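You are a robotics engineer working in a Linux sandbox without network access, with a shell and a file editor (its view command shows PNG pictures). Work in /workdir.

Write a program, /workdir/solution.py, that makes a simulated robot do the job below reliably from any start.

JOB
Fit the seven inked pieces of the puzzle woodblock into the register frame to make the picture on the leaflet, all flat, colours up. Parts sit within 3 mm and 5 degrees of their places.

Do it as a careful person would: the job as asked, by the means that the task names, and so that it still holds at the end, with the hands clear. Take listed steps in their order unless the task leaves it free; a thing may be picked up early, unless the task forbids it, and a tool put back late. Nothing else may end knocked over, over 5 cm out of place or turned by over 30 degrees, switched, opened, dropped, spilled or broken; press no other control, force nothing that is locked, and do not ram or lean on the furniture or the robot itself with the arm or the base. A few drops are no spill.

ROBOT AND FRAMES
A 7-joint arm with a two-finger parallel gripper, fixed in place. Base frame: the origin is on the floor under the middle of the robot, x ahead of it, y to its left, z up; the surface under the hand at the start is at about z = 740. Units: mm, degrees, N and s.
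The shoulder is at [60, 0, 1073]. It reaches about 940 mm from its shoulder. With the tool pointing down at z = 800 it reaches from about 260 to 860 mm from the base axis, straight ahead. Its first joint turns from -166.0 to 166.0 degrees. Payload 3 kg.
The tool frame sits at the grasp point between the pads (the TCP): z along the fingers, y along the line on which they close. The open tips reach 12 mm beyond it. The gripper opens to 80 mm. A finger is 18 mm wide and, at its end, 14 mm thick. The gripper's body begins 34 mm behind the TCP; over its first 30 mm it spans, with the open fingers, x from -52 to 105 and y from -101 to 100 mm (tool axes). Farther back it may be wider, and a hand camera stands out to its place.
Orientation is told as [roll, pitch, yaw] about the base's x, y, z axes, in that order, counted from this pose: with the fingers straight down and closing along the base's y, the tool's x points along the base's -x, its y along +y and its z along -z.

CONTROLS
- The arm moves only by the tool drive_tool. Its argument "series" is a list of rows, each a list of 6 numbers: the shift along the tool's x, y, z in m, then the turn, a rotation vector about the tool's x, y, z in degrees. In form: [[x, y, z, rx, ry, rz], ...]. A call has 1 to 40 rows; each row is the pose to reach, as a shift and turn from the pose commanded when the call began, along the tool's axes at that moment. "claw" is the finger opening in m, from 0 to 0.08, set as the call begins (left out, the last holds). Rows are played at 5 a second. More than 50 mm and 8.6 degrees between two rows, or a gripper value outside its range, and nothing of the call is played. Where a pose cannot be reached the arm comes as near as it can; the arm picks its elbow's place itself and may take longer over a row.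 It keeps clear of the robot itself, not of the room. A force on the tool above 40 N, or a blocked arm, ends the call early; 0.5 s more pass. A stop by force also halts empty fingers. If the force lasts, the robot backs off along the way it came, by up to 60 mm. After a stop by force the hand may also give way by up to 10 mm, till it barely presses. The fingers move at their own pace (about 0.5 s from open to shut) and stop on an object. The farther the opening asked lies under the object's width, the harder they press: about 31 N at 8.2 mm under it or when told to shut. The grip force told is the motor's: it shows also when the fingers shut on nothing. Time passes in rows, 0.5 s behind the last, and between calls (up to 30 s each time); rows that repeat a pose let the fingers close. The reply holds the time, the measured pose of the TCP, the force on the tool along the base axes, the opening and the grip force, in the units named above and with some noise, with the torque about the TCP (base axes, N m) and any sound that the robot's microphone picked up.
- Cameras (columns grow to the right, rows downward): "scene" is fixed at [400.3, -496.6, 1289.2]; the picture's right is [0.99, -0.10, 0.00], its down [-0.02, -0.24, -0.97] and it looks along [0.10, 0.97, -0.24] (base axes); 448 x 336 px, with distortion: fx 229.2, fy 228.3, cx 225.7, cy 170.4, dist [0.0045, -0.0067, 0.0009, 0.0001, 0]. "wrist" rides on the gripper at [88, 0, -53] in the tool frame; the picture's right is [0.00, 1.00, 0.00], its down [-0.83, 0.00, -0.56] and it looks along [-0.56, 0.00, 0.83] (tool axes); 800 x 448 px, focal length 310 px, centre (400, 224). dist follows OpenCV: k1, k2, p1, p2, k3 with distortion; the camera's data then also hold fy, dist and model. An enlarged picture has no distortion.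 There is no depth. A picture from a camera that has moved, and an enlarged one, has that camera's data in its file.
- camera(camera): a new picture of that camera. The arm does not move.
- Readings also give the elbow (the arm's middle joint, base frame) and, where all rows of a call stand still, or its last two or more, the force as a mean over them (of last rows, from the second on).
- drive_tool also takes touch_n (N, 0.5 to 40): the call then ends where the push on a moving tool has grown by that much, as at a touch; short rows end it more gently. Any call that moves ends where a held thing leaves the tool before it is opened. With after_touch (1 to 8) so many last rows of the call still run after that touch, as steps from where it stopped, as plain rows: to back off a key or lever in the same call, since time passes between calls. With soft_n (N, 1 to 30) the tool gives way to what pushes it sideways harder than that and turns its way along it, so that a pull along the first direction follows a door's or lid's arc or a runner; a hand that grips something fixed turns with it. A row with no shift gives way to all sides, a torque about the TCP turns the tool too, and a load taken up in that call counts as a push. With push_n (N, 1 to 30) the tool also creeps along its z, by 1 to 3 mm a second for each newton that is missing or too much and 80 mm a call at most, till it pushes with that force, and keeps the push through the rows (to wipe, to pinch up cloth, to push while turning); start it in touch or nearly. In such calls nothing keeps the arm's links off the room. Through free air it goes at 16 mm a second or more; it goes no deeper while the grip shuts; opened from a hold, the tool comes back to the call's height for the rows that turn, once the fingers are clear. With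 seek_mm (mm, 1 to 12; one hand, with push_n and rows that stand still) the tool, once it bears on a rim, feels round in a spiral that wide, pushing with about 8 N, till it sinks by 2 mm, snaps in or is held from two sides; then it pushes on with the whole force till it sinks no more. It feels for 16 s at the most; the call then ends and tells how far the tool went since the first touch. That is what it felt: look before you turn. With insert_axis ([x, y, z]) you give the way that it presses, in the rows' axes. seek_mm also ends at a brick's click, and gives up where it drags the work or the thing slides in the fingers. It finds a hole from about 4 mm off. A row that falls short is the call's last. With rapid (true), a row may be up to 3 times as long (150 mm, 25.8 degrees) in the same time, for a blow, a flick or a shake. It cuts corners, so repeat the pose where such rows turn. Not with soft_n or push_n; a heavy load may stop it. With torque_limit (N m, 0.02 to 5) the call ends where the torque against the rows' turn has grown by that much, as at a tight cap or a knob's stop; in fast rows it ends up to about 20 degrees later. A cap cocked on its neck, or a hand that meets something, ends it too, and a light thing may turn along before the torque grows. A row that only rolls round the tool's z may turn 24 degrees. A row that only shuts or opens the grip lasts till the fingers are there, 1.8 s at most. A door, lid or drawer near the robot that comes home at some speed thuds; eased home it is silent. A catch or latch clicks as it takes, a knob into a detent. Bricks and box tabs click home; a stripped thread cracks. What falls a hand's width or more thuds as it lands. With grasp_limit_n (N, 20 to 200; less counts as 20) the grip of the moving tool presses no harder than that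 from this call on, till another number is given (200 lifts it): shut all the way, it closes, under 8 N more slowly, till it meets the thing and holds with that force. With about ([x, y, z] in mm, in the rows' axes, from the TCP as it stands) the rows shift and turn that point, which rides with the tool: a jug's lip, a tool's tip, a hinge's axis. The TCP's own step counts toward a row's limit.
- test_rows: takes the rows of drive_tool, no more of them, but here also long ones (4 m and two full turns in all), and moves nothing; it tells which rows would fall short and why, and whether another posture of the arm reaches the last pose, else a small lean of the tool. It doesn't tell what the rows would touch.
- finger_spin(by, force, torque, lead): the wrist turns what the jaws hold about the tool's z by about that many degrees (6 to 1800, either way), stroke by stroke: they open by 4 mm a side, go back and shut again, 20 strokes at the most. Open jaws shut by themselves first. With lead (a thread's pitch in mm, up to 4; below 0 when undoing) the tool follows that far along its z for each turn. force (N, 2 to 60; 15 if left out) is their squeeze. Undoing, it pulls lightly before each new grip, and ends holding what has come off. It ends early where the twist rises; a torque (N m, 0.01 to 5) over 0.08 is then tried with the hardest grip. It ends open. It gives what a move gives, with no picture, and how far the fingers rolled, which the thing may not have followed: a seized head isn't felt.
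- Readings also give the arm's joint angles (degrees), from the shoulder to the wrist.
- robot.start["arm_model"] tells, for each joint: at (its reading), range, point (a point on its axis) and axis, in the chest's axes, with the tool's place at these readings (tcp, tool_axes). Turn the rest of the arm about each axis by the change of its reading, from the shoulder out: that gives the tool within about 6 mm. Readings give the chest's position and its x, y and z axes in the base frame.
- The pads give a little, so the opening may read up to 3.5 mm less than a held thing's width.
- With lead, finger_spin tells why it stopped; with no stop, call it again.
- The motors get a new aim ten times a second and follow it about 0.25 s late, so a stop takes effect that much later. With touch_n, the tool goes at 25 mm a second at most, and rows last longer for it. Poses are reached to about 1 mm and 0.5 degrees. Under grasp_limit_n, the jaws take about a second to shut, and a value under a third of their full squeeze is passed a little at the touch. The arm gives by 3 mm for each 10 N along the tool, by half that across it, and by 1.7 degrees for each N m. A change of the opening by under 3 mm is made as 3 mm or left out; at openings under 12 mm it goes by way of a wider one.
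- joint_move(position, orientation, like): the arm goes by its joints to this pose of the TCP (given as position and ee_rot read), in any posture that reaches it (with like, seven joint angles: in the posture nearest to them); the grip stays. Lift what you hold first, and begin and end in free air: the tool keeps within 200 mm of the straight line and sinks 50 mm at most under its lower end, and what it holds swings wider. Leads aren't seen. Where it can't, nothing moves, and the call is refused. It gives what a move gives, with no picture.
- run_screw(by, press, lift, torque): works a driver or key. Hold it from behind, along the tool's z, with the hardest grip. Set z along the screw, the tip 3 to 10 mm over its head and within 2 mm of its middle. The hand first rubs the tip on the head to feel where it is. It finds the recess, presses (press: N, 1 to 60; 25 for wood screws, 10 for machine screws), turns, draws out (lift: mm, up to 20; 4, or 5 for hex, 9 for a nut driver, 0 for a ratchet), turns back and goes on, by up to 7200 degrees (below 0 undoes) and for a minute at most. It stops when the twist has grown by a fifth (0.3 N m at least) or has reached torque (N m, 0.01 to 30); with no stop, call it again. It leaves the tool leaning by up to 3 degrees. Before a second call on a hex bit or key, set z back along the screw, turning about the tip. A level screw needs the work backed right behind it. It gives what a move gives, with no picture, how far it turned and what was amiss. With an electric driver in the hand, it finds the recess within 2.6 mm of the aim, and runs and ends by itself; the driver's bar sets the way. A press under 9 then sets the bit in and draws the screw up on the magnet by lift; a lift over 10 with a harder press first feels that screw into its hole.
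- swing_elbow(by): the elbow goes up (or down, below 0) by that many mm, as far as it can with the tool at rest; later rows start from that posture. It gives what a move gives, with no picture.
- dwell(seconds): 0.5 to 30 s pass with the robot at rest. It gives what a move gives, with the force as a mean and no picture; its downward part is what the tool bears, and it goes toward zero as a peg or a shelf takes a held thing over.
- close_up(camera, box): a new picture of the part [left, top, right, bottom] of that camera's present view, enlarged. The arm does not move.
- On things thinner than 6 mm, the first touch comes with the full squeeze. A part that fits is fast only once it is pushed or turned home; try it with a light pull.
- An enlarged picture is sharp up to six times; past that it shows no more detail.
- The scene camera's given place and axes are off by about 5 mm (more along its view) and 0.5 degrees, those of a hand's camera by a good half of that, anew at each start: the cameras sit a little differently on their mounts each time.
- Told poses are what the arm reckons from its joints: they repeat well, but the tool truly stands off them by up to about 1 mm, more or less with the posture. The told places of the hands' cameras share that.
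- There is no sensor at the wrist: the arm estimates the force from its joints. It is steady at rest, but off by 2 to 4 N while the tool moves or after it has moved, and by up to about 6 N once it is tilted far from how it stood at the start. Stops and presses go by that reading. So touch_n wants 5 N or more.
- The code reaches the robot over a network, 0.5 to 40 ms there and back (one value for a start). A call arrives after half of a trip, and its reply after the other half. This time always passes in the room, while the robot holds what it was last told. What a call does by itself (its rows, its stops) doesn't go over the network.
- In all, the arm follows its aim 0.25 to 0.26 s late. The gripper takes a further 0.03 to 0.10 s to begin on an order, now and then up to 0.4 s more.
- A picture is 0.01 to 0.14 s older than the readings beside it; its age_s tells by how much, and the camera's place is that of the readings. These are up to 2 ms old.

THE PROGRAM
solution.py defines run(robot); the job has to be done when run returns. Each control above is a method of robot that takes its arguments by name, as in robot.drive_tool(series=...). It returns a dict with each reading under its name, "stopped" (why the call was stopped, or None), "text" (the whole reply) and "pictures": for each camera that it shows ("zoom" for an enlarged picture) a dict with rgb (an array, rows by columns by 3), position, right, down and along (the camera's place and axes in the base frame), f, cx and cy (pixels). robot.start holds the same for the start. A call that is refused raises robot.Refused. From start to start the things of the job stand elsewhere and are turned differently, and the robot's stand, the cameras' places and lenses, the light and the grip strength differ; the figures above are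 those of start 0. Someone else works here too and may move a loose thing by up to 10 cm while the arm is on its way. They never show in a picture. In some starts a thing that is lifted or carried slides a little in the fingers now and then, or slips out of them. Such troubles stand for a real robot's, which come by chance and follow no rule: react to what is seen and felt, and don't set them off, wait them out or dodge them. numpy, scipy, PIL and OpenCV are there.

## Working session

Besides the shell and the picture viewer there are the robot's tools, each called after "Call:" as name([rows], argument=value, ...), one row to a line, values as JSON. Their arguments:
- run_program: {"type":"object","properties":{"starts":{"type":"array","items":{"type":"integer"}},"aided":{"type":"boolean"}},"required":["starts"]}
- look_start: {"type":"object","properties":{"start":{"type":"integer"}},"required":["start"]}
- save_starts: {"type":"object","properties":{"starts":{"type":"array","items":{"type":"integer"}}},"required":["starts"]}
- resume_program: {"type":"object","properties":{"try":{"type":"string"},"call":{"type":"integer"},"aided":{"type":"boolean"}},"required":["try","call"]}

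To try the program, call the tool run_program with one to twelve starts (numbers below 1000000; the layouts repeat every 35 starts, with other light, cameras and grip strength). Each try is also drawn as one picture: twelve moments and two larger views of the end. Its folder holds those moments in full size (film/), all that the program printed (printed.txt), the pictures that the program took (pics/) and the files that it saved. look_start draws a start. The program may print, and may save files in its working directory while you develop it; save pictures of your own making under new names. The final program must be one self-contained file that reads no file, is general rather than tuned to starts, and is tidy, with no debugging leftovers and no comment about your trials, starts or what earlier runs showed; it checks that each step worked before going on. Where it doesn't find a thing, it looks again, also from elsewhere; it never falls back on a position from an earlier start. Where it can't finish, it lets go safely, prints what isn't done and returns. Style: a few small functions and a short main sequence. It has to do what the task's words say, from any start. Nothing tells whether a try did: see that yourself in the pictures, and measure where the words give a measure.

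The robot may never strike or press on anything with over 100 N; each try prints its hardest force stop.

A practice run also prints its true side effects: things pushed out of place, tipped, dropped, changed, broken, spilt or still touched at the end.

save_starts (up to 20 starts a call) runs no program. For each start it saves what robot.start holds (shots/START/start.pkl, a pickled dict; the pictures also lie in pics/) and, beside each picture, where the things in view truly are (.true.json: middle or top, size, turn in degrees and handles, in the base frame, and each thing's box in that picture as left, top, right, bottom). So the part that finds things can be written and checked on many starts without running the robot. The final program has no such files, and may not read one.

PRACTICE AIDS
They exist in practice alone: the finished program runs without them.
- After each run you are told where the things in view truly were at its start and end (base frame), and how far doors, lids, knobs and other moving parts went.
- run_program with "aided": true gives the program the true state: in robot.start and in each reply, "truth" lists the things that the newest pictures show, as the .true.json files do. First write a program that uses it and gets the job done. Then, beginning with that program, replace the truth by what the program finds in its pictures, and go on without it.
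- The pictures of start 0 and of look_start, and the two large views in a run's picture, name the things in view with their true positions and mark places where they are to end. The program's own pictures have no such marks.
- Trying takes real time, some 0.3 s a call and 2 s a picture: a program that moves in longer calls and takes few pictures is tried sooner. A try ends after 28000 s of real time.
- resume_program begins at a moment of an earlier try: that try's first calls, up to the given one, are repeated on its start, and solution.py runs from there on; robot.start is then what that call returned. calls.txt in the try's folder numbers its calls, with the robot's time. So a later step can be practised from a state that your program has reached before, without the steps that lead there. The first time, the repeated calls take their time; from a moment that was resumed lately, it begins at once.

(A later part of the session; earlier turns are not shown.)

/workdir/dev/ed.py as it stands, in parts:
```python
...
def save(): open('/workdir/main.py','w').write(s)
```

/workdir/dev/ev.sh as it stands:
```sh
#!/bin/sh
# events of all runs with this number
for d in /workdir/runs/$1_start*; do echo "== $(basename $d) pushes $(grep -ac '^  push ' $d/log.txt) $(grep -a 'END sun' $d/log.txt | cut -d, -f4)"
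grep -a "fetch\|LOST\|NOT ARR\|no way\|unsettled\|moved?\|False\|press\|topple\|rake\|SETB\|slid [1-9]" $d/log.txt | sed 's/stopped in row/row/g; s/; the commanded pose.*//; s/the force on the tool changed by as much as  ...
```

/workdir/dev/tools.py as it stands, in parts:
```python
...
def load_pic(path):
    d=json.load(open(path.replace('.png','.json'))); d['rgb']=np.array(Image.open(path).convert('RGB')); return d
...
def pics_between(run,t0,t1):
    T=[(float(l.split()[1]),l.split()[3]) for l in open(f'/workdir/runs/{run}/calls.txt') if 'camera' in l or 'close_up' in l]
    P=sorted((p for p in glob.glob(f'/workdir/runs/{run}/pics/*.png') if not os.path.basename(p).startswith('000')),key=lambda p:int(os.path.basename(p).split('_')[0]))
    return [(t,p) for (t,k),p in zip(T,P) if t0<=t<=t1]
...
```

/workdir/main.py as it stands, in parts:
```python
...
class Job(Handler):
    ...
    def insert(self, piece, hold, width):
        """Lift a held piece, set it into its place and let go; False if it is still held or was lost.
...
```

```bash
cd /workdir && sed -n 960,1501p main.py
```

```text
        def helps(spot):
            return abs(apply(spot - piece.pose, piece.corners)).max() > 5 and (
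                any(self.at_ease(piece, spot, *turn[:2]) for turn in turns) if turns
                else self.grip_options(piece, spot) or self.topple_plan(piece, spot))

        spots = list(islice(filter(helps, self.free_spots(piece, resting, 10)), 60))
        spots.sort(key=lambda spot: not self.can_slide(piece, spot))
        manners = ((0, 0), (0, 6), (12, 3), (-12, 3), (0, 9))
        for _, hold, width in chain(*(piece.holds(piece.pose, 0.72, roll, back) for roll, back in manners)):
            if piece.failures(hold) < 1 and self.can_take(piece, piece.pose, hold, width):
                for spot in islice((spot for spot in spots if self.can_take(piece, spot, hold, width)), 4):
                    yield hold, width, spot

    def fingers_beside(self, piece, point, normal):
        """A pose of the hand with its shut fingers just off a point of a piece's footprint, or None."""
        top, outward = piece.top(), bearing(point)
        for lean, turn, off in product(LEANS, (0, 180, 90), (14, 19, 24, 30)):
            hand = pose_at(*point + off * normal, top - 8, outward + turn, lean) @ pose_at(z=TIP)
            fingers = apply(hand, SHUT_FINGERS)
            clear = distance(fingers[fingers[:, 2] < top + 1], piece.footprint()).min() > 2
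            if clear and self.has_room(piece, hand, 0):
                return hand
        return None

    def foresee_push(self, piece, hand, way):
        """Where shut fingers and a piece end when they push it along a direction, as far as there is room."""
        def gaps(pose):
            around = self.gap(piece, apply(pose, foot[:, None]), heights.min() + 2)
            return np.r_[around, distance(apply(pose, head), pusher)]

        def moved(shift):
            return pose_at(*middle + shift[:2], yaw=np.degrees(shift[2] / radius)) @ pose_at(*-middle) @ pose

        def costs(shift):
            return np.r_[shift / 8, np.minimum(gaps(moved(shift)) - allowed, 0)]

        pose, heights = piece.pose, apply(piece.pose, piece.sides)[:, 2]
        foot, head = piece.sides[heights < heights.min() + 6], piece.sides[heights > heights.max() - 6]
        fingers = apply(hand, SHUT_FINGERS)
        pusher = hull(fingers[fingers[:, 2] < heights.max()])
        allowed, radius = np.minimum(gaps(pose), 0), np.linalg.norm(piece.front.inner, axis=1).mean()
        for _ in range(12):
            middle, pusher = apply(pose, (0, 0, -THICK / 2))[:2], pusher + 4 * way
            step = least_squares(costs, np.zeros(3), x_scale=4, max_nfev=6)
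            jammed = step.fun[3:].min() < -1 or np.linalg.norm(step.x) > 7
            if jammed or not self.has_room(piece, pose_at(*4 * way) @ hand, 0):
                break
            hand, pose = pose_at(*4 * way) @ hand, moved(step.x)
        return hand, pose

    def rake_plans(self, piece):
        """Pushes of the shut fingers that weren't tried yet, as (start, end, the piece's pose after)."""
        for point, normal in zip(*along_edges(hull(piece.footprint()), 12)):
            start = self.fingers_beside(piece, point, normal)
            if start is None or any(np.linalg.norm((start - tried)[:3, 3]) < 8 for tried in piece.raked_from):
                continue
            for slant in (0, 45, -45):
                end, after = self.foresee_push(piece, start, apply(pose_at(yaw=slant), -normal)[:2])
                if abs(apply(after - piece.pose, piece.corners)).max() > 6:
                    yield start, end, after


# ---------------------------------------------------------------- the job

class Finder(Planner):
    """Takes the camera about to find the frame, the leaflet and the pieces."""

    def __init__(self, robot):
        super().__init__()
        self.arm = Arm(robot)

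    def travel(self, goal, piece=None, hold=None):
        """Go to a goal, slowly if with a piece in the hand; False if that didn't work."""
        self.arm.raise_elbow()
        load = () if piece is None else apply(np.linalg.inv(hold), piece.corners)
        way = self.route(self.arm.aim, goal, load, self.skyline(but=piece))
        arrived = way is not None and self.arm.move(*way[:-2], step=40 if piece is None else 20)
        arrived = arrived and self.arm.move(*way[-2:], step=10)
        if way and not arrived and piece is None:
            self.arm.unwind()
        self.arm.raise_elbow()
        return arrived

    def sweep_to(self, goal):
        """Swing to a station, above the height of the leaflet."""
        start = self.arm.aim
        above = np.r_[start[:2], max(start[2], goal[2] - 40), start[3:]]
        if not self.arm.move(above, *arc(station(bearing(start), height=goal[2]), goal)[1:]):
            self.arm.unwind()

    def survey(self, radius=430, height=1130):
        """Pictures of the whole table."""
        angles = sorted((-70, -42, -14, 14, 42, 70), reverse=bearing(self.arm.aim) > 0)
        views = []
        for angle in angles:
            self.sweep_to(station(angle, radius, height))
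            views.append(self.arm.look())
        return views

    def find_frame(self, views):
        """The frame's pose, proved by its ticks and turned by its lettering, or None."""
        cells = grid((450, 0), 900, 4)
        layers = top_views(views, cells, RAIL - 5)
        scores = likeness(layers, WOOD) - likeness(layers, GREY)
        for _ in range(3):
            _, x, y, yaw = match(scores, cells, rectangle(*PLATE) * 1.02, 16, range(0, 180, 3))
            frame = pose_at(x, y, RAIL, yaw)
            self.sweep_to(station(bearing((x, y))))
            view = self.arm.look(apply(frame, rectangle(*PLATE)))
            ticks = find_ticks(view, frame, 14)
            if len(ticks) >= 3:
                frame = calibrate([(view, ticks)], frame)[0]
                return max(frame, frame @ pose_at(yaw=180), key=lambda pose: lettering(view, pose))
            scores[np.linalg.norm(cells - (x, y), axis=-1) < 60] = 0
        return None

    def measure_frame(self):
        """Look at the frame from all round: this fixes both the frame and the camera's mount."""
        sightings = []
        for turn in (0, -80, 90, 170):
            aim = aim_looking_at(self.frame[:3, 3], bearing(self.frame[:3, 3]) + turn, 125)
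            if self.safe(aim) and in_reach(aim, 230) and self.travel(aim):
                view = self.arm.look(apply(self.frame, TICKS * 1.15))
                sightings.append((view, find_ticks(view, self.frame, 9)))
        if sum(len(ticks) >= 3 for _, ticks in sightings) < 2:
            raise Trouble("the frame can't be measured")
        self.frame = calibrate(sightings, self.frame)[0]
        sightings = [(view, find_ticks(view, self.frame, 3)) for view, _ in sightings]
        self.frame, self.arm.mount = calibrate(sightings, self.frame)

    def candidates(self, views, piece):
        """Rough poses from a survey: where the piece's ink shows, then where there is wood that doesn't belong.

        The leaflet's own pictures of the pieces don't count.
        """
        for view in views:
            view.mount = self.arm.mount
            view.hide(apply(self.leaflet, [(x, y, z) for x in (-212, 212) for y, z in ((0, 0), (135, 265))]))
        cells = grid(self.frame[:2, 3], 690, 3)
        yield from search(views, piece.front, cells, LYING)
        if self.area is not None:
            layers = [evidence(view, piece, cells, *self.backdrop(view, piece, cells)) for view in views]
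            votes = gaussian_filter(np.maximum(np.max(layers, -1) - 0.3, 0).mean(0), 3)
            votes[distance(cells, self.area) > 100] = 0
            for _ in range(2):
                spot = cells[np.unravel_index(votes.argmax(), votes.shape)]
                votes[np.linalg.norm(cells - spot, axis=-1) < 120] = 0
                yield pose_at(*spot, LYING)

    def prepare(self):
        """Find the frame and the leaflet, and roughly the pieces and the part of the table that they take up."""
        for radius, height in ((430, 1130), (340, 1200), (540, 1100)):
            views = self.survey(radius, height)
            self.frame = self.find_frame(views)
            self.leaflet = None if self.frame is None else find_leaflet(views, self.frame)
            if self.leaflet is not None:
                break
        else:
            raise Trouble("the frame and its leaflet weren't found")
        self.measure_frame()
        for piece in self.pieces:
            piece.pose = next(self.candidates(views, piece), None)
        known = [piece.rim() for piece in self.pieces if piece.pose is not None]
        self.area = hull(np.vstack([apply(self.frame, rectangle(*PLATE)), *known]))

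    def recognise(self, views, piece, cells):
        """Find a piece on a grid; True if it shows. Unless it lies flat on the table, that takes two pictures."""
        heights = (LYING, SEATED, SEATED + 12, SEATED + THICK) if len(views) > 1 else (LYING,)
        level = (search(views, face, cells, height) for face, height in product((piece.front, piece.back), heights))
        best = 0.72
        piece.seen = False
        for guess in chain([piece.pose], chain.from_iterable(level)):
            pose, share = fit_resting(views, piece, guess)
            height = piece.lowest(pose) - TABLE
            lying = abs(pose[2, 2]) > 0.9999 and abs(height) < 2
            if share > best and height > -4 and (lying or len(piece.sights(views, pose)) > 1):
                best, piece.pose, piece.seen = share, pose, True
            if best > 0.88:
                break
        return piece.seen

    def backdrop(self, view, piece, cells):
        """Which cells of a picture would show no wood, and which smooth wood, if a piece weren't there."""
        plate = np.vstack([apply(self.frame @ pose_at(z=z - RAIL), rectangle(*PLATE)) for z in (TABLE, FLOOR + 6)])
        smooth = distance(cells, hull(view.on_table(plate))) < 3
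        bare = ~smooth & (distance(cells, self.area) < 100)
        for other in self.others(piece):
            clear = distance(cells, hull(view.on_table(apply(other.pose, other.corners)))) > 3
            bare, smooth = bare & clear, smooth & clear
        for other in self.others(piece):
            bare |= view.faces(other.pose) & (distance(cells, view.on_table(other.rim())) < -2)
        return bare, smooth

    def recognise_tumbled(self, views, piece, cells):
        """Find a piece that leans or stands on a side; True if it shows."""
        layers = [evidence(view, piece, cells, *self.backdrop(view, piece, cells)) for view in views]
        rough, cover = search_body(views, layers, piece, cells)
        pose, share = fit_resting(views, piece, rough)
        sharp = share > 0.72 and len(piece.sights(views, pose)) > 1
        piece.seen = sharp or cover > 0.5
        if piece.seen:
            piece.pose = pose if sharp else rough
        return piece.seen

    def views_of(self, spot, points=None):
        """Pictures of a spot from one side after another; with points, enlarged to show them."""
        for above, turn in product((125, 200, 280), (0, 110, 180, -70, 55)):
            aim = aim_looking_at(spot, bearing(spot) + turn, above)
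            if self.safe(aim) and in_reach(aim, 245) and self.travel(aim):
                self.arm.grip(80)
                yield self.arm.look(points)

    def inspect_pocket(self):
        """Measure the pieces in the pocket, from two sides to tell their height."""
        spot = self.frame[:3, 3]
        views = list(islice(self.views_of(spot, apply(self.frame, rectangle(*RAILS))), 2))
        for piece in filter(self.on_frame, self.pieces if views else ()):
            self.recognise(views, piece, grid(spot, 130, 1.6))

    def inspect(self, piece):
        """Look where a piece was, from all round if need be, and note the others there; True if it shows."""
        if self.on_frame(piece):
            self.inspect_pocket()
            if piece.seen:
                return True
        spot = np.r_[piece.pose[:2, 3], max(piece.top(), LYING)]
        cells, pictures = grid(spot, 160, 1.6), self.views_of(spot)
        views = list(islice(pictures, 1))
        if not views:
            return False
        for other in self.others(piece):
            if not self.on_frame(other):
                self.recognise(views, other, cells)
        if self.recognise(views, piece, cells):
            return True
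        views += islice(pictures, 4)
        return self.recognise(views, piece, cells) or self.recognise_tumbled(views, piece, cells)

    def locate(self, piece):
        """Find a piece where it was, or else anywhere on the table."""
        last = piece.pose
        if last is not None and self.inspect(piece):
            return True
        for radius, height in ((430, 1130), (540, 1100)):
            for pose in self.candidates(self.survey(radius, height), piece):
                piece.pose = pose
                if self.inspect(piece):
                    return True
        piece.pose = last
        return False


class Handler(Finder):
    """Takes pieces, and turns, fetches or pushes those that can't be taken as they lie."""

    def still_there(self, piece):
        """A last look from over a piece; an unclear picture counts against it only once, and not on the frame."""
        if abs(piece.pose[2, 2]) < 0.8:
            return True
        pose, share = fit([self.arm.look(apply(piece.pose, piece.corners))], piece, piece.pose, LEVEL)
        if share < 0.7:
            return bool(piece.failed_holds) or piece.lowest(piece.pose) > TABLE + 4
        if np.linalg.norm(pose[:3, 3] - piece.pose[:3, 3]) > 4:
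            return False
        piece.pose = pose
        return True

    def take(self, piece, hold, width):
        """Close the fingers on a piece, after a last look at it; True if they have it."""
        arm = self.arm
        if self.travel(aim_of(piece.pose @ hold @ pose_at(z=45))):
            arm.grip(opening_for(width))
            if not self.still_there(piece):
                piece.failed_holds.append((hold, 0.35))
                return False
            goal = piece.pose @ hold
            near = goal @ pose_at(z=TIP + 7 + apply(np.linalg.inv(hold), piece.corners)[:, 2].max())
            held = (arm.settle(aim_of(near), 0.8) and arm.move(aim_of(goal), step=4, touch_n=7)
                    and -9 < arm.grip(0) - width < 5)
            if held:
                return True
            self.let_go(opening_for(width))
        piece.failed_holds.append((hold, 1))
        return False

    def let_go(self, opening):
        self.arm.grip(opening)
        self.arm.move(aim_of(pose_at(*self.arm.aim) @ pose_at(z=35)), step=15)

    def holding(self):
        return self.arm.reply["grip_width"] > 12 and self.arm.reply["finger_force"] > 8

    def set_down(self, piece, hold, pose):
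        """Carry a held piece to a pose, or else back, and let go; if it has slipped out, note where."""
        arm = self.arm
        for pose in (pose, piece.pose):
            if not self.holding() or self.travel(raised(aim_of(pose @ hold), 12), piece, hold):
                break
            piece.failed_holds.append((hold, 0.5))
        if self.holding():
            arm.move(np.r_[arm.aim[:2], (pose @ hold)[2, 3], arm.aim[3:]], step=3, touch_n=7)
        piece.pose = arm.pose() @ np.linalg.inv(hold)
        if not self.holding():
            print(f"The {piece.name} slipped out of the fingers.")
            piece.pose = pose_at(*piece.pose[:2, 3]) @ piece.grounded(piece.pose)
        self.let_go(arm.reply["grip_width"] + 14)

    def put_back(self, piece, hold, width):
        """Lay a piece that didn't go in on the table, going high over whatever it may have upset."""
        spots = self.free_spots(piece, piece.grounded(righted(piece.pose)), 5)
        spot = next((spot for spot in spots if self.can_take(piece, spot, hold, width)), piece.pose)
        if self.holding() and self.arm.move(raised(self.arm.aim, 40), step=8):
            self.travel(raised(aim_of(spot @ hold), 75), piece, hold)
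        self.set_down(piece, hold, spot)

    def shift(self, piece, hold, width, spot):
        """Take a piece and slide it to a spot, or carry it there."""
        if self.take(piece, hold, width):
            way = np.linspace(self.arm.aim, aim_of(spot @ hold), 10)[1:]
            if self.can_slide(piece, spot) and all(self.has_room(piece, pose_at(*aim), width) for aim in way):
                self.arm.move(raised(self.arm.aim, 1.5), raised(way[-1], 1.5), step=12)
                piece.pose = self.arm.pose() @ np.linalg.inv(hold)
                self.let_go(width + 14)
            else:
                self.set_down(piece, hold, spot)

    def push(self, start, end, force, opening=0):
        """Come down to an aim, push toward another, and withdraw."""
        arm = self.arm
        if self.travel(raised(start, 25)):
            arm.grip(opening)
            if arm.move(start, step=4, touch_n=6):
                arm.move(end, step=np.clip(np.linalg.norm(end - start) / 12, 1.2, 3), touch_n=force)
                arm.move(start, step=4)
            arm.move(raised(arm.aim, 25))

    def rearrange(self, piece):
        """Turn a piece over, or bring it to a better spot; False if there is no way to."""
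        resting = piece.grounded(righted(piece.pose))
        turns = list(self.turn_plans(piece, resting))
        push = not turns and self.topple_plan(piece, piece.pose)
        if push:
            self.push(*push, 8, opening=80)
            piece.pushed = True
            return True
        plans = chain((turn for turn in turns if self.at_ease(piece, piece.pose, *turn[:2])),
                      self.fetch_plans(piece, resting, turns))
        for hold, width, spot in islice(plans, 40):
            hover, take, give, leave = (aim_of(pose @ hold @ pose_at(z=back)) for pose, back in
                                        ((piece.pose, 45), (piece.pose, 0), (spot, 0), (spot, 35)))
            way = self.route(self.arm.aim, hover, (), self.skyline())
            if way and self.arm.can_pass(*way, take, raised(give, 40), give, leave):
                self.shift(piece, hold, width, spot)
                return True
        return False

    def rake(self, piece):
        """Push a piece that no hold can get at to where the fingers have room, or nearer; False if no push helps."""
        def merit(plan):
            hands = [(plan[2] @ hold, finger_points(opening_for(width))) for _, hold, width in holds]
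            tips = [apply(hand, fingers) for hand, fingers in hands if self.safe(aim_of(hand))]
            room = max((self.gap(piece, points, points[:, 2].min()) for points in tips), default=-30)
            stray = abs(apply(plan[2] - self.place_of(piece), piece.corners)).max()
            return max(min(room, 8), 8 - stray) - np.linalg.norm(plan[2][:3, 3] - SHOULDER) / 20

        holds = list(islice(piece.holds(piece.pose), 40))
        plan = max(self.rake_plans(piece), key=merit, default=None)
        if plan:
            piece.raked_from.append(plan[0])
            self.push(aim_of(plan[0]), aim_of(plan[1]), 10)
        return bool(plan)

    def withdraw(self):
        """Put down what may still be held, and take the hand up and out of the way."""
        if self.holding():
            self.arm.move(np.r_[self.arm.aim[:2], TABLE + TIP, self.arm.aim[3:]], step=5, touch_n=7)
            self.let_go(self.arm.reply["grip_width"] + 8)
        self.sweep_to(station(bearing(self.arm.aim)))


class Job(Handler):
    """Sets the pieces into the frame."""

    def measure_hold(self, piece, hold):
        """The hand's pose in the axes of the piece that it holds, as the camera sees it, or None."""
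        if not self.holding():
            return None
        guess = self.arm.pose() @ np.linalg.inv(hold)
        view = self.arm.look(apply(guess, piece.outline))
        fits = [fit([view], piece, guess, HELD, (6, 3, 1.5, 0.7, 0.3)[first:], hold) for first in (2, 1, 0)]
        pose, share = max(fits, key=lambda found: found[1])
        return np.linalg.inv(pose) @ view.hand if share > 0.65 else None

    def measure_neighbours(self, piece, hold):
        """Look past a held piece at those in the pocket."""
        view = self.arm.look()
        held = view.hand @ np.linalg.inv(hold)
        view.hide(np.vstack([apply(held @ pose_at(z=z), piece.outline * 1.04) for z in (0, -THICK)]))
        for other in self.pieces:
            if other is not piece and self.flat(other):
                pose, share = fit([view], other, other.pose, SET, (1.5, 0.7, 0.3))
                if share > 0.75:
                    other.pose = pose

    def lower(self, goal, force=9):
        """Go down gently; False if something is in the way."""
        return self.arm.move(goal, step=1.2, touch_n=force)

    def line_up(self, piece, hold, width):
        """Bring a held piece just over the pocket, clear of its neighbours; its hold and its shift then, or None."""
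        hold = self.measure_hold(piece, hold)
        for tolerance in (1, 1.5, 3):
            if hold is None or tilt(hold) > 12 or self.drop_height(piece, hold, width) > 11:
                break
            self.measure_neighbours(piece, hold)
            entry, room = self.best_shift(piece, 7, 2 + piece.setbacks / 2, SEATED - 3)
            if room < -1.5 or not self.arm.settle(aim_of(self.place_of(piece, *entry, THICK + 3) @ hold), 0.3):
                break
            before, hold = hold, self.measure_hold(piece, hold)
            if hold is not None:
                slid = abs(apply(before @ np.linalg.inv(hold), piece.corners) - piece.corners)[:, :2].max()
                if slid < tolerance:
                    return before, entry
        return None

    def insert(self, piece, hold, width):
        """Lift a held piece, set it into its place and let go; False if it is still held or was lost.

        It enters beside its place and moves over before it meets the rails.
        There it keeps off the walls, which don't give way as its neighbours do.
        """
        def aim(shift, up):
            return aim_of(self.place_of(piece, *shift, up) @ hold)

        arm = self.arm
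        lined_up = (arm.move(raised(arm.aim, 28), step=10) and self.travel(aim((0, 0), THICK + 7), piece, hold)
                    and self.line_up(piece, hold, width))
        if not lined_up:
            return False
        hold, entry = lined_up
        walls = (piece.outline + piece.home) / POCKET
        rest = (0.7 + 0.2 * piece.setbacks) * ((walls.min(0) < -0.99) * 1 - (walls.max(0) > 0.99))
        if piece.name == "sun":
            rest = self.best_shift(piece, 2, 0.4, RAIL - 3)[0]
        if self.lower(aim(entry, THICK - 6)) and self.lower(aim(rest, THICK - 8), 6):
            arm.aim[:2] += 0.7 * np.clip(arm.error()[:2], -0.8, 0.8)
            down = self.lower(aim(rest, self.drop_height(piece, hold, width)))
            if down or self.holding() and arm.pose()[2, 3] < aim(rest, 3)[2]:
                piece.pose = self.place_of(piece)
                self.let_go(width + 6)
                return True
        arm.move(raised(arm.aim, max(aim(rest, THICK - 8)[2] - arm.aim[2], 0)), aim(entry, THICK + 7), step=3)
        return False

    def push_home(self, piece):
        """Push a piece in the pocket toward its place with the shut fingers; False if no push would help."""
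        place, pushes = self.place_of(piece), []
        lying = apply(np.linalg.inv(place) @ piece.pose, piece.edge)[:, :2]
        for direction, flip in product(range(0, 360, 6), (0, 180)):
            def extent(edge, half):
                return (edge @ heading(direction))[abs(edge @ heading(direction + 90)) < half].max(initial=0)

            start, end = (place @ pose_at(*heading(direction) * (reach + 9), TIP - 8, direction + flip)
                          for reach in (extent(lying, 17) + 3, extent(piece.edge, 14) - 0.3))
            gain = extent(lying, 14) - extent(piece.edge, 14)
            slant = extent(piece.edge, 14) - extent(piece.edge, 4)
            fingers = np.vstack([apply(hand, finger_points(0)) for hand in (start, end)])
            if gain > 0.7 and slant < 2.5 and self.safe(aim_of(start)) and self.gap(piece, fingers, SEATED - 8) > 1:
                strain = abs(twist(aim_of(start))) / 1000
                pushes.append((gain - 0.5 * slant - strain, aim_of(start), aim_of(end)))
        if pushes:
            self.push(*max(pushes, key=first_item)[1:], 8)
        return bool(pushes)

    def ease_in(self, piece):
        """Help down a piece that hangs in its place: a push from the side and a press on its high end."""
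        if self.flat(piece) or not self.in_pocket(piece):
            return False
        self.push_home(piece)
        inner = apply(piece.pose, piece.front.inner * 0.7)
        x, y, z = inner[inner[:, 2].argmax()]
        start = aim_of(pose_at(x, y, z + TIP + 5, bearing((x, y))))
        self.push(start, np.r_[x, y, SEATED + TIP - 6, start[3:]], 15)
        return True

    def tidy(self):
        """Push home what has strayed in the pocket, so that there is room for the rest."""
        for allowed, piece in product((1.4, 3), self.pieces):
            before = np.inf
            while self.flat(piece) and allowed < self.stray(piece) < 0.9 * before:
                before = self.stray(piece)
                if self.push_home(piece):
                    self.inspect(piece)

    def fit_in(self, piece):
        """Work on one piece until it is seen in its place; False if it can't be got there for now."""
        for _ in range(12):
            if not self.locate(piece):
                return False
            if self.flat(piece):
                self.tidy()
            if self.placed(piece):
                return True
            options = self.grip_options(piece, piece.pose)
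            if not options:
                if not (self.rearrange(piece) or self.ease_in(piece) or self.rake(piece)):
                    return False
            elif self.take(piece, *options[0]) and not self.insert(piece, *options[0]):
                blocked = self.holding()
                self.put_back(piece, *options[0])
                self.inspect_pocket()
                if blocked:
                    self.locate(piece)
                    self.tidy()
                    return False
        return False

    def assemble(self):
        """Fit the pieces in, in the leaflet's order.

        One that has come to lie on others goes first; one that has failed twice waits for the rest.
        """
        for _ in range(25):
            left = [piece for piece in self.pieces if not self.placed(piece) and piece.setbacks < 4]
            if not left:
                return
            piece = min(left, key=lambda piece: (piece.setbacks // 2, not (piece.seen and piece.top() > SEATED + 5)))
            if not self.fit_in(piece):
                print(f"The {piece.name} didn't go in this time.")
                piece.setbacks += 1


def run(robot):
    job = Job(robot)
    try:
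        job.prepare()
        job.assemble()
    except (Trouble, ValueError, robot.Refused) as trouble:
        print("Stopped:", trouble)
    job.withdraw()
    undone = [piece.name for piece in job.pieces if not job.seated(piece)]
    print("Not in place: " + ", ".join(undone) if undone else "All seven pieces are in place.")
```

```bash
cd /workdir && dev/ev.sh 036; cat dev/trace.py
```

```text
== 036_start100 pushes 2  0.63
  fetch cloud up 1.0 -> 1.0 [716.58, 481.65, 761.27, 153.29, 25.0, -0.01] -> [662.73, 445.26, 761.1, 153.29, 24.98, 0.0] 62.45
== 036_start101 pushes 3  0.0
  fetch hull up 1.0 -> 1.0 [824.47, 240.37, 761.04, 195.42, 15.0, -0.0] -> [728.51, 328.07, 761.1, 195.42, 15.0, 0.0] 67.84
== 036_start102 pushes 3  0.6
  NA [571.03, 406.42, 809.12, -39.1, 0.0, 0.0] [-128.33, 215.18, -2.42, 68.4, -0.2, 0.1] row 4: SLIP
  LOST headland [442.7, 621.6, 806.7] 190.1
  fetch headland up -1.0 -> -1.0 [454.43, 582.64, 761.05, 217.51, -0.0, 0.0] -> [421.94, 559.3, 761.1, 217.51, 0.0, 0.0] 28.76
  fetch headland up -1.0 -> -0.26 [414.6, 551.99, 760.99, 47.83, -25.0, -0.01] -> [381.25, 565.56, 791.29, 137.83, 50.0, -0.0] 29.
  NA [381.25, 565.56, 791.29, 137.83, 50.0, -0.0] [-0.25, 0.44, 2.81, 0.17, -0.3, 0.4] row 6: TOUCH
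  fetch headland up 0.0 -> 0.97 [384.15, 561.38, 787.36, -41.22, 45.92, -0.0] -> [366.49, 566.23, 772.66, 3.77, -29.0, -0.0] 29.73
  NA [553.9, 475.47, 809.12, -45.1, 0.0, 0.0] [107.3, -241.27, -1.32, 46.3, 0.0, 0.0] row 7: SLIP
  LOST sail [661.2, 234.2, 807.8] 446.2
  fetch sky up 1.0 -> 1.0 [581.73, 602.92, 761.44, -55.99, 15.0, 0.06] -> [445.69, 591.96, 761.1, 34.0, 14.99, -0.0] 52.8
  NA [595.04, 429.22, 810.12, -38.1, 0.0, 0.0] [81.16, -106.02, -0.32, 83.8, 0.0, 0.1] row 16: SLIP
  LOST sun [676.2, 323.2, 809.8] 643.3
  fetch sun up 0.04 -> 0.0 [722.27, 288.55, 757.49, 172.57, -0.0, 0.0] -> [718.71, 282.19, 757.89, 127.57, -2.1, -0.0] 40.79
  fetch sun up -0.0 -> 0.97 [718.24, 282.74, 761.97, 127.02, -25.03, -0.0] -> [710.89, 292.5, 766.12, 127.02, 50.0, -0.0] 40.73
== 036_start103 pushes 3  -0.06
== 036_start104 pushes 4  -0.67
== 036_start106 pushes 2  -0.18
  NA [629.26, 379.83, 809.19, 134.7, 0.0, 0.0] [-175.66, 220.07, -1.39, 8.2, -0.2, -0.1] row 13: SLIP
  LOST headland [453.6, 599.9, 807.8] 172.2
  fetch sky up 1.0 -> 1.0 [500.31, 712.39, 761.27, -65.64, 35.0, 0.04] -> [451.4, 630.96, 761.1, -65.66, 34.99, -0.0] 64.63
  fetch sun up 1.0 -> 1.0 [804.97, 287.33, 761.56, 192.63, 15.0, -0.01] -> [767.65, 272.95, 761.1, 192.63, 14.94, 0.0] 40.89
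== 036_start94 pushes 3  0.87
SETBACK sail
  take sail False 79.7 71.2
== 036_start95 pushes 3  -0.9
  NA [632.87, -119.76, 810.31, -81.29, 0.0, 0.0] [-12.67, -254.64, -1.31, 63.89, 0.0, -0.2] row 9: SLIP
  LOST sun [620.2, -374.4, 809.0] 423.5
  fetch sun up 0.04 -> 0.0 [623.74, -368.92, 760.94, 14.78, 0.0, 0.0] -> [618.84, -363.45, 760.07, 59.78, 2.07, -0.0] 40.89
  NA [618.84, -363.45, 807.54, 59.78, 2.07, -0.0] [1.36, -1.75, -0.24, -16.08, -0.67, -0.1] row 8: SLIP
== 036_start96 pushes 2  0.42
== 036_start97 pushes 5  -0.85
  fetch sun up 1.0 -> 1.0 [761.35, -427.08, 761.59, 1.19, -15.0, -0.03] -> [705.83, -393.29, 761.1, 1.18, -14.95, -0.0] 40.84
== 036_start98 pushes 4  0.22
  take cloud False 59.5 49.9
== 036_start99 pushes 2  -0.33
  fetch sky up 1.0 -> 1.0 [652.75, 560.62, 761.45, 157.58, 25.0, -0.05] -> [607.82, 476.93, 761.1, 157.6, 24.99, -0.0] 55.55


def log(*things):
    with open("log.txt", "a") as file:
        print(*[np.round(t, 2).tolist() if isinstance(t, (np.ndarray, float)) else t for t in things], file=file)


def traced(owner, name, after=None, before=None):
    inner = owner[name] if isinstance(owner, dict) else getattr(owner, name)

    def outer(*a, **k):
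        if before:
            before(*a, **k)
        r = inner(*a, **k)
        if after:
            after(r, *a, **k)
        return r
    owner.__setitem__(name, outer) if isinstance(owner, dict) else setattr(owner, name, outer)


traced(globals(), "fit", lambda r, v, p, g, *a, **k: log("   fit", p.name, len(v), "share", float(r[1]), numbers_of(np.linalg.inv(g) @ r[0])))
traced(globals(), "search_body", lambda r, v, l, p, c: log("   body", p.name, float(r[1]), r[0][:3, 3]))
traced(globals(), "calibrate", lambda r, *a: log("calibrate", np.r_[0, 0, 0, 0, numbers_of(r[1])]))
traced(Arm, "play", lambda r, s, aims, **k: r or log("  NOT ARRIVED", np.array(aims[-1]), numbers_of(s.pose()) - aims[-1], s.reply["stopped"], s.reply["ft_force"], "J", s.reply["joint angles"]))
traced(Job, "prepare", lambda r, s: log("FRAME", numbers_of(s.frame), "LEAFLET", numbers_of(s.leaflet)))
traced(Job, "locate", lambda r, s, p: log("LOCATED", p.name, numbers_of(p.pose), "offset", s.offset(p), "t", s.arm.reply["time_s"]) if r else log("NOT FOUND", p.name))
traced(Job, "take", lambda r, s, p, h, w: log("  take", p.name, r, s.arm.reply["grip_width"], w))
traced(Job, "shift", None, lambda s, p, h, w, spot: log("  fetch", p.name, "up", float(p.pose[2, 2]), "->", float(spot[2, 2]), aim_of(p.pose @ h), "->", aim_of(spot @ h), w))
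traced(Job, "push", None, lambda s, a, b, f, opening=0: log("  " + ("topple" if opening else {8: "push ", 10: "rake", 15: "press"}[f]), a, b))
traced(Job, "set_down", None, lambda s, p, *a: s.holding() or log("  LOST", p.name, s.arm.pose()[:3, 3], s.arm.reply["time_s"]))
traced(Job, "measure_hold", lambda r, *a: log("  hold", None if r is None else numbers_of(r)))
traced(Job, "best_shift", lambda r, s, p, w, wa, h: log("  shift", h, *r))
traced(Job, "lower", lambda r, s, g, *a: log("   lower", numbers_of(s.arm.pose()) - g, s.arm.reply["ft_force"]))
traced(Job, "inspect_pocket", lambda r, s: log("  pocket", *[x for p in s.pieces if s.on_frame(p) and not s.seated(p) for x in (p.name, p.seen, s.offset(p))]))
traced(Job, "fit_in", lambda r, s, p: r or log("SETBACK", p.name))
traced(Job, "withdraw", lambda r, s: [log("END", p.name, s.seated(p), s.offset(p)) for p in s.pieces if p.pose is not None])
```

```bash
cd /workdir && grep -an "SETBACK" runs/036_start94/log.txt; n=$(grep -an "SETBACK" runs/036_start94/log.txt | head -1 | cut -d: -f1); sed -n "$((n-75)),$((n+30))p" runs/036_start94/log.txt | cut -c1-170
```

```text
183:SETBACK sail
   fit headland 2 share 1.0 [-2.14, 0.8, 0.44, 0.27, 0.2, -0.14]
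   fit headland 2 share 0.99 [-0.02, 0.03, 0.46, -0.09, 0.02, -0.01]
  pocket
LOCATED headland [553.8, 389.67, 772.56, -48.88, 0.02, -0.01] offset [-2.15, 0.82, 0.38, 0.18, 0.02, -0.01] t 231.6
  push  [512.6, 453.78, 776.18, 40.94, 0.0, 0.0] [508.82, 450.51, 776.18, 40.94, 0.0, 0.0]
   fit hull 2 share 0.99 [0.09, -1.62, -0.08, -1.8, 0.1, -0.38]
   fit hull 2 share 0.99 [-0.02, 0.02, 0.11, -0.04, 0.01, -0.02]
   fit sea 2 share 1.0 [-0.15, -0.07, -0.14, 0.11, -0.04, 0.39]
   fit sea 2 share 1.0 [0.01, -0.0, 0.06, 0.01, -0.02, 0.04]
   fit headland 2 share 1.0 [0.27, -0.19, -0.14, 0.92, 0.22, -0.23]
   fit headland 2 share 0.99 [-0.02, 0.02, 0.28, -0.09, 0.03, -0.02]
  pocket
  push  [574.83, 409.17, 776.18, 46.94, 0.0, 0.0] [570.52, 404.55, 776.18, 46.94, 0.0, 0.0]
   fit hull 2 share 0.99 [0.01, -0.07, 0.27, -0.06, -0.04, -0.56]
   fit hull 2 share 1.0 [-0.03, 0.04, 0.28, 0.0, 0.01, -0.02]
   fit sea 2 share 1.0 [-0.01, -0.14, 0.23, -0.0, -0.04, 0.26]
   fit sea 2 share 1.0 [-0.01, 0.0, 0.26, 0.01, -0.04, 0.03]
   fit headland 2 share 1.0 [0.51, -1.82, 0.11, -1.1, 0.19, 0.11]
   fit headland 2 share 0.99 [-0.04, 0.01, 0.35, -0.06, 0.03, 0.0]
  pocket
   fit sky 1 share 0.0 [0.0, -0.0, 0.0, 0.0, 0.0, -0.0]
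   fit sky 1 share 0.39 [-14.72, 12.47, -25.98, -2.82, -10.56, -7.1]
   fit sun 1 share 0.0 [0.0, 0.0, 0.0, -0.0, 0.0, 0.0]
   fit sun 1 share 0.29 [-0.58, 39.02, -31.95, 2.83, 37.55, -15.48]
   fit cloud 1 share 0.0 [0.0, -0.0, 0.0, 0.0, 0.0, -0.0]
   fit cloud 1 share 0.23 [16.39, 15.13, -10.75, -4.02, 6.07, 2.35]
   fit sail 1 share 1.0 [0.13, -0.66, 0.96, -0.42, 0.47, 0.17]
   fit sail 1 share 1.0 [-0.38, 0.11, 0.49, 0.03, 0.06, 0.02]
LOCATED sail [650.74, 221.28, 763.59, -143.75, 0.06, 0.02] offset [264.38, -62.98, -8.59, -94.7, 0.06, 0.02] t 283.4
   fit sail 1 share 0.94 [-0.3, 0.09, -0.35, 0.08, -0.06, -0.04]
  take sail True 70.1 71.2
   fit sail 1 share 0.98 [3.18, 0.07, 1.45, -1.3, -1.25, -0.06]
   fit sail 1 share 0.98 [3.19, 0.07, 1.46, -1.31, -1.25, -0.06]
   fit sail 1 share 0.97 [3.17, 0.07, 1.45, -1.31, -1.25, -0.06]
  hold [3.08, 7.62, 5.49, -178.69, -1.24, -0.09]
   fit hull 1 share 1.0 [0.15, -0.3, -0.08, 0.08, -0.01, 0.02]
   fit sea 1 share 1.0 [0.01, -0.28, -0.06, -0.05, 0.03, 0.04]
   fit headland 1 share 1.0 [0.19, -0.07, 0.19, 0.02, -0.01, -0.02]
  shift 769.1 [0.0, 0.57] 2.08
   fit sail 1 share 0.95 [-3.54, -0.44, -2.19, 1.48, 1.1, -0.02]
   fit sail 1 share 0.95 [-3.54, -0.44, -2.2, 1.48, 1.11, -0.02]
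   fit sail 1 share 0.95 [-3.54, -0.44, -2.2, 1.48, 1.11, -0.02]
  hold [6.67, 7.88, 7.82, 179.83, -0.14, -0.12]
   fit hull 1 share 1.0 [-0.21, 0.08, -0.17, -0.17, -0.01, 0.05]
   fit sea 1 share 1.0 [-0.11, 0.13, -0.06, 0.01, 0.01, 0.02]
   fit headland 1 share 1.0 [0.04, 0.26, 0.09, 0.02, -0.02, -0.01]
  shift 769.1 [0.0, 0.57] 2.05
   fit sail 1 share 0.98 [3.07, 0.39, 2.1, -1.28, -1.1, -0.07]
   fit sail 1 share 0.98 [3.08, 0.39, 2.11, -1.28, -1.1, -0.07]
   fit sail 1 share 0.98 [3.08, 0.39, 2.11, -1.28, -1.1, -0.07]
  hold [3.55, 7.56, 5.66, -178.9, -1.24, -0.21]
   fit hull 1 share 1.0 [-0.16, -0.26, -0.09, 0.18, -0.02, 0.03]
   fit sea 1 share 1.0 [-0.09, -0.12, 0.07, 0.01, 0.0, -0.0]
   fit headland 1 share 1.0 [-0.13, -0.12, 0.09, 0.03, -0.02, -0.01]
  shift 769.1 [0.0, 0.37] 2.06
   fit sail 1 share 0.96 [-3.33, -0.54, -1.93, 1.36, 1.11, -0.02]
   fit sail 1 share 0.96 [-3.33, -0.54, -1.93, 1.37, 1.12, -0.03]
   fit sail 1 share 0.96 [-3.33, -0.55, -1.93, 1.37, 1.12, -0.02]
  hold [6.92, 7.94, 7.72, 179.74, -0.12, -0.24]
   fit hull 2 share 0.99 [0.3, 0.39, 0.31, -0.11, 0.1, -0.39]
   fit hull 2 share 0.99 [-0.02, 0.02, 0.2, -0.03, 0.01, -0.01]
   fit sea 2 share 1.0 [0.26, 0.24, -0.04, 0.03, -0.05, 0.4]
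   fit sea 2 share 1.0 [0.01, 0.0, 0.16, -0.0, -0.03, 0.05]
   fit headland 2 share 1.0 [0.14, -0.08, -0.41, -0.06, 0.16, 0.25]
   fit headland 2 share 1.0 [-0.03, 0.01, 0.27, -0.04, 0.01, 0.01]
  pocket
   fit sky 1 share 0.0 [0.0, -0.0, 0.0, 0.0, 0.0, -0.0]
   fit sky 1 share 0.39 [-16.47, 12.52, -27.64, -3.08, -11.42, -6.15]
   fit sun 1 share 0.0 [0.0, 0.0, 0.0, -0.0, 0.0, 0.0]
   fit sun 1 share 0.32 [-1.37, 39.86, -31.67, 4.71, 37.84, -14.95]
   fit cloud 1 share 0.0 [0.0, -0.0, 0.0, 0.0, 0.0, -0.0]
   fit cloud 1 share 0.21 [0.32, 6.55, -3.85, -1.58, -6.18, -8.94]
   fit sail 1 share 1.0 [0.72, -0.55, 0.4, -0.04, 0.62, -0.06]
   fit sail 1 share 1.0 [-0.41, 0.12, 0.49, 0.01, 0.06, 0.02]
LOCATED sail [650.45, 221.53, 763.59, -143.52, 0.06, 0.02] offset [264.01, -63.04, -8.59, -94.46, 0.06, 0.02] t 346.4
SETBACK sail
   fit sky 1 share 0.0 [0.0, -0.0, 0.0, 0.0, 0.0, -0.0]
   fit sky 1 share 0.36 [-10.57, 13.01, -23.47, -1.64, -7.42, -10.79]
   fit sun 1 share 0.0 [0.0, 0.0, 0.0, -0.0, 0.0, 0.0]
   fit sun 1 share 0.32 [5.69, 29.87, -22.9, 5.33, 40.41, -12.68]
   fit cloud 1 share 0.0 [0.0, -0.0, 0.0, 0.0, 0.0, -0.0]
   fit cloud 1 share 0.22 [20.38, 17.55, -14.86, -6.14, 7.71, 1.01]
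   fit sail 1 share 1.0 [0.43, 0.12, 1.03, 0.08, 0.48, 0.03]
   fit sail 1 share 1.0 [-0.6, 0.15, 0.55, -0.02, 0.06, 0.02]
LOCATED sail [650.75, 221.41, 763.65, -143.46, 0.06, 0.02] offset [264.29, -62.9, -8.53, -94.4, 0.06, 0.02] t 350.7
   fit sail 1 share 0.98 [-0.25, -0.01, -0.38, 0.0, -0.07, -0.03]
  take sail False 79.7 71.2
   fit sky 1 share 0.0 [0.0, -0.0, 0.0, 0.0, 0.0, -0.0]
   fit sky 1 share 0.39 [-10.43, 10.75, -19.32, -2.22, -9.03, -8.98]
   fit sun 1 share 0.0 [0.0, 0.0, 0.0, -0.0, 0.0, 0.0]
   fit sun 1 share 0.35 [9.81, 13.49, -4.1, 11.95, 35.53, -6.11]
   fit cloud 1 share 0.0 [0.0, -0.0, 0.0, 0.0, 0.0, -0.0]
   fit cloud 1 share 0.21 [-9.1, -0.16, 5.61, -1.19, -8.91, -8.11]
   fit sail 1 share 0.0 [0.0, 0.0, 0.0, -0.0, 0.0, -0.0]
   fit sail 1 share 1.0 [2.01, -1.1, 1.75, -1.29, 0.5, 0.02]
   fit sail 1 share 1.0 [-1.15, 0.37, 0.45, -0.03, 0.07, 0.03]
LOCATED sail [697.85, 258.2, 763.55, -133.33, 0.07, 0.03] offset [267.37, -3.21, -8.63, -84.27, 0.07, 0.03] t 368.3
   fit sail 1 share 1.0 [-0.32, -0.15, -0.33, 0.05, -0.05, -0.0]
  take sail True 50.8 52.2
   fit sail 1 share 0.98 [-0.22, -2.0, 0.92, -0.06, -0.03, 0.26]
   fit sail 1 share 0.97 [-0.22, -2.0, 0.92, -0.07, -0.02, 0.26]
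   fit sail 1 share 0.98 [-0.22, -2.0, 0.92, -0.07, -0.03, 0.26]
  hold [-3.24, -17.75, 6.17, 98.06, 0.25, 0.06]
   fit hull 1 share 0.96 [-0.21, -0.16, 0.2, 0.14, 0.0, 0.06]
   fit sea 1 share 1.0 [-0.26, 0.0, 0.19, 0.03, 0.02, 0.08]
   fit headland 1 share 1.0 [-0.29, 0.03, 0.11, 0.08, 0.01, 0.02]
```

```bash
cd /workdir && cat dev/tools.py dev/rec.py; ls runs/036_start94 | head; grep -n "close_up" runs/036_start94/calls.txt | awk '$0 ~ / (29[0-9]|3[0-3][0-9])\./' | cut -c1-200 | head -30
```

```text
import sys,json,pickle,glob; sys.path.insert(0,'/workdir')
import main
from main import *
from PIL import Image
np.set_printoptions(suppress=True,linewidth=200)
def load_pic(path):
    d=json.load(open(path.replace('.png','.json'))); d['rgb']=np.array(Image.open(path).convert('RGB')); return d
def view_of(path,mount,opening=80):
    p=load_pic(path)
    told=np.eye(4); told[:3]=np.column_stack([p[k] for k in ("right","down","along","position")])
    return View(p,told@np.linalg.inv(CAMERA),opening,mount)
import re,os
def mount_of(run):
    L=[l for l in open(f'/workdir/runs/{run}/log.txt') if l.startswith('calibrate')][-1]
    return pose_at(*eval(re.findall(r'\[.*?\]',L)[0])[4:])
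def pic_path(run,n): return glob.glob(f'/workdir/runs/{run}/pics/{n:03d}_*.png')[0]
def views_at(run,ns,opening=80):
    m=mount_of(run); return [view_of(pic_path(run,n),m,opening) for n in ns]
def crops(views,point,out,half=90,zoom=3,piece=None,pose=None):
    tiles=[]
    for v in views:
        u=v.project(np.array(point,float)); im=np.nan_to_num(v.rgb).astype(np.uint8)
        M=np.float32([[zoom,0,(half-u[0])*zoom],[0,zoom,(half-u[1])*zoom]])
        t=cv2.warpAffine(im,M,(2*half*zoom,2*half*zoom),flags=cv2.INTER_CUBIC)
        if piece is not None:
            for f,c in ((piece.front,(255,0,0)),(piece.back,(0,0,255))):
                p=(v.project(apply(pose@f.offset,f.outline))-u+half)*zoom
                cv2.polylines(t,[np.int32(p*16)],True,c,1,cv2.LINE_AA,4)
        tiles.append(t)
    Image.fromarray(np.hstack(tiles)).save(out)
def pics_between(run,t0,t1):
    T=[(float(l.split()[1]),l.split()[3]) for l in open(f'/workdir/runs/{run}/calls.txt') if 'camera' in l or 'close_up' in l]
    P=sorted((p for p in glob.glob(f'/workdir/runs/{run}/pics/*.png') if not os.path.basename(p).startswith('000')),key=lambda p:int(os.path.basename(p).split('_')[0]))
    return [(t,p) for (t,k),p in zip(T,P) if t0<=t<=t1]
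def views_in(run,t0,t1,opening=80):
    m=mount_of(run); return [view_of(p,m,opening) for t,p in pics_between(run,t0,t1)]
import sys; sys.path.insert(0,'/workdir/dev')
from t4 import *
def plog(*a): print(*[np.round(t, 1).tolist() if isinstance(t, (np.ndarray, float)) else t for t in a])
def job_at(run,t,key='after'):
    r=min(pickle.load(open(f'/workdir/runs/{run}/record.pkl','rb')),key=lambda r:abs(r['t1']-t))
    j=Job(R()); j.frame,j.leaflet,j.area,j.arm.mount,j.arm.aim=(r[k] for k in ('frame','leaflet','area','mount','aim'))
    for p,pose in zip(j.pieces,r[key]): p.pose=pose; p.seen=True
    def shift(piece,hold,width,spot):
        plog('shift',piece.name,aim_of(piece.pose@hold),aim_of(spot@hold),width,spot[2,2]); m=apply(spot,(0,0,-THICK/2)); piece.pose=pose_at(*m[:2])@piece.grounded(righted(spot))
    j.shift=shift; j.push=lambda *a, **k: plog('push',*a)
    return j,[p for p in j.pieces if p.name==r['name']][0],r
def draw(j,centre,half=200,k=1.6):
    im=np.full((int(2*half*k),)*2+(3,),255,np.uint8); F=np.linalg.inv(j.frame); c=apply(F,centre)[:2]
    def poly(P,col): cv2.polylines(im,[np.int32(((apply(F,P)[:,:2]-c)*[1,-1]+half)*k)],True,col,1,cv2.LINE_AA)
    for h in (POCKET,RAILS,PLATE): poly(apply(j.frame,rectangle(*h)),(150,100,0))
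    poly(apply(j.leaflet,LEAFLET),(0,0,0)); poly(j.area,(0,200,0))
    for p in j.pieces: poly(p.rim(),(255,0,0) if p.pose[2,2]>0 else (0,0,255))
    poly(np.array([SHOULDER[:2],centre[:2]]),(200,200,200))
    return im
calls.txt
film
film.png
log.txt
pics
printed.txt
solution.py
189:189 299.1 s close_up
195:195 307.8 s close_up
198:198 309.3 s close_up
203:203 315.5 s close_up
215:215 333.9 s close_up
219:219 339.7 s close_up
```

```bash
cd /workdir && sed -n 186,206p runs/036_start94/calls.txt | cut -c1-150; python3 - <<'E'
import sys; sys.path.insert(0,'dev')
from tools import *
ps=pics_between('036_start94',294,316)
ims=[]
for t,p in ps:
    d=load_pic(p); print(t,p,d['rgb'].shape,d['f'],d['cx'],d['cy'],d.get('age_s'))
    if 'zoom' in p: ims.append(cv2.resize(d['rgb'],(800,448)))
print(len(ims))
Image.fromarray(np.vstack([np.hstack(ims[:2]),np.hstack(ims[2:4])])).save('dev/v.png')
E
```

```text
186 294.1 s drive_tool
187 298.0 s drive_tool
188 299.1 s drive_tool
189 299.1 s close_up
190 299.3 s camera
191 300.9 s drive_tool
192 303.2 s drive_tool
193 305.5 s drive_tool
194 307.8 s drive_tool
195 307.8 s close_up
196 308.0 s camera
197 309.3 s drive_tool
198 309.3 s close_up
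199 309.5 s camera
200 310.9 s drive_tool
201 313.2 s drive_tool
202 315.5 s drive_tool
203 315.5 s close_up
204 317.5 s drive_tool
205 321.5 s drive_tool
206 322.6 s drive_tool
299.1 /workdir/runs/036_start94/pics/221_zoom.png (448, 800, 3) 828.1 394.7 -146.7 0.092
299.3 /workdir/runs/036_start94/pics/222_wrist.png (448, 800, 3) 310.5 400.0 224.0 0.081
307.8 /workdir/runs/036_start94/pics/228_zoom.png (448, 800, 3) 828.1 392.0 -146.7 0.101
308.0 /workdir/runs/036_start94/pics/229_wrist.png (448, 800, 3) 310.5 400.0 224.0 0.074
309.3 /workdir/runs/036_start94/pics/231_zoom.png (448, 800, 3) 828.1 392.0 -144.0 0.077
309.5 /workdir/runs/036_start94/pics/232_wrist.png (448, 800, 3) 310.5 400.0 224.0 0.09
315.5 /workdir/runs/036_start94/pics/236_zoom.png (448, 800, 3) 828.1 392.0 -146.7 0.106
4
```

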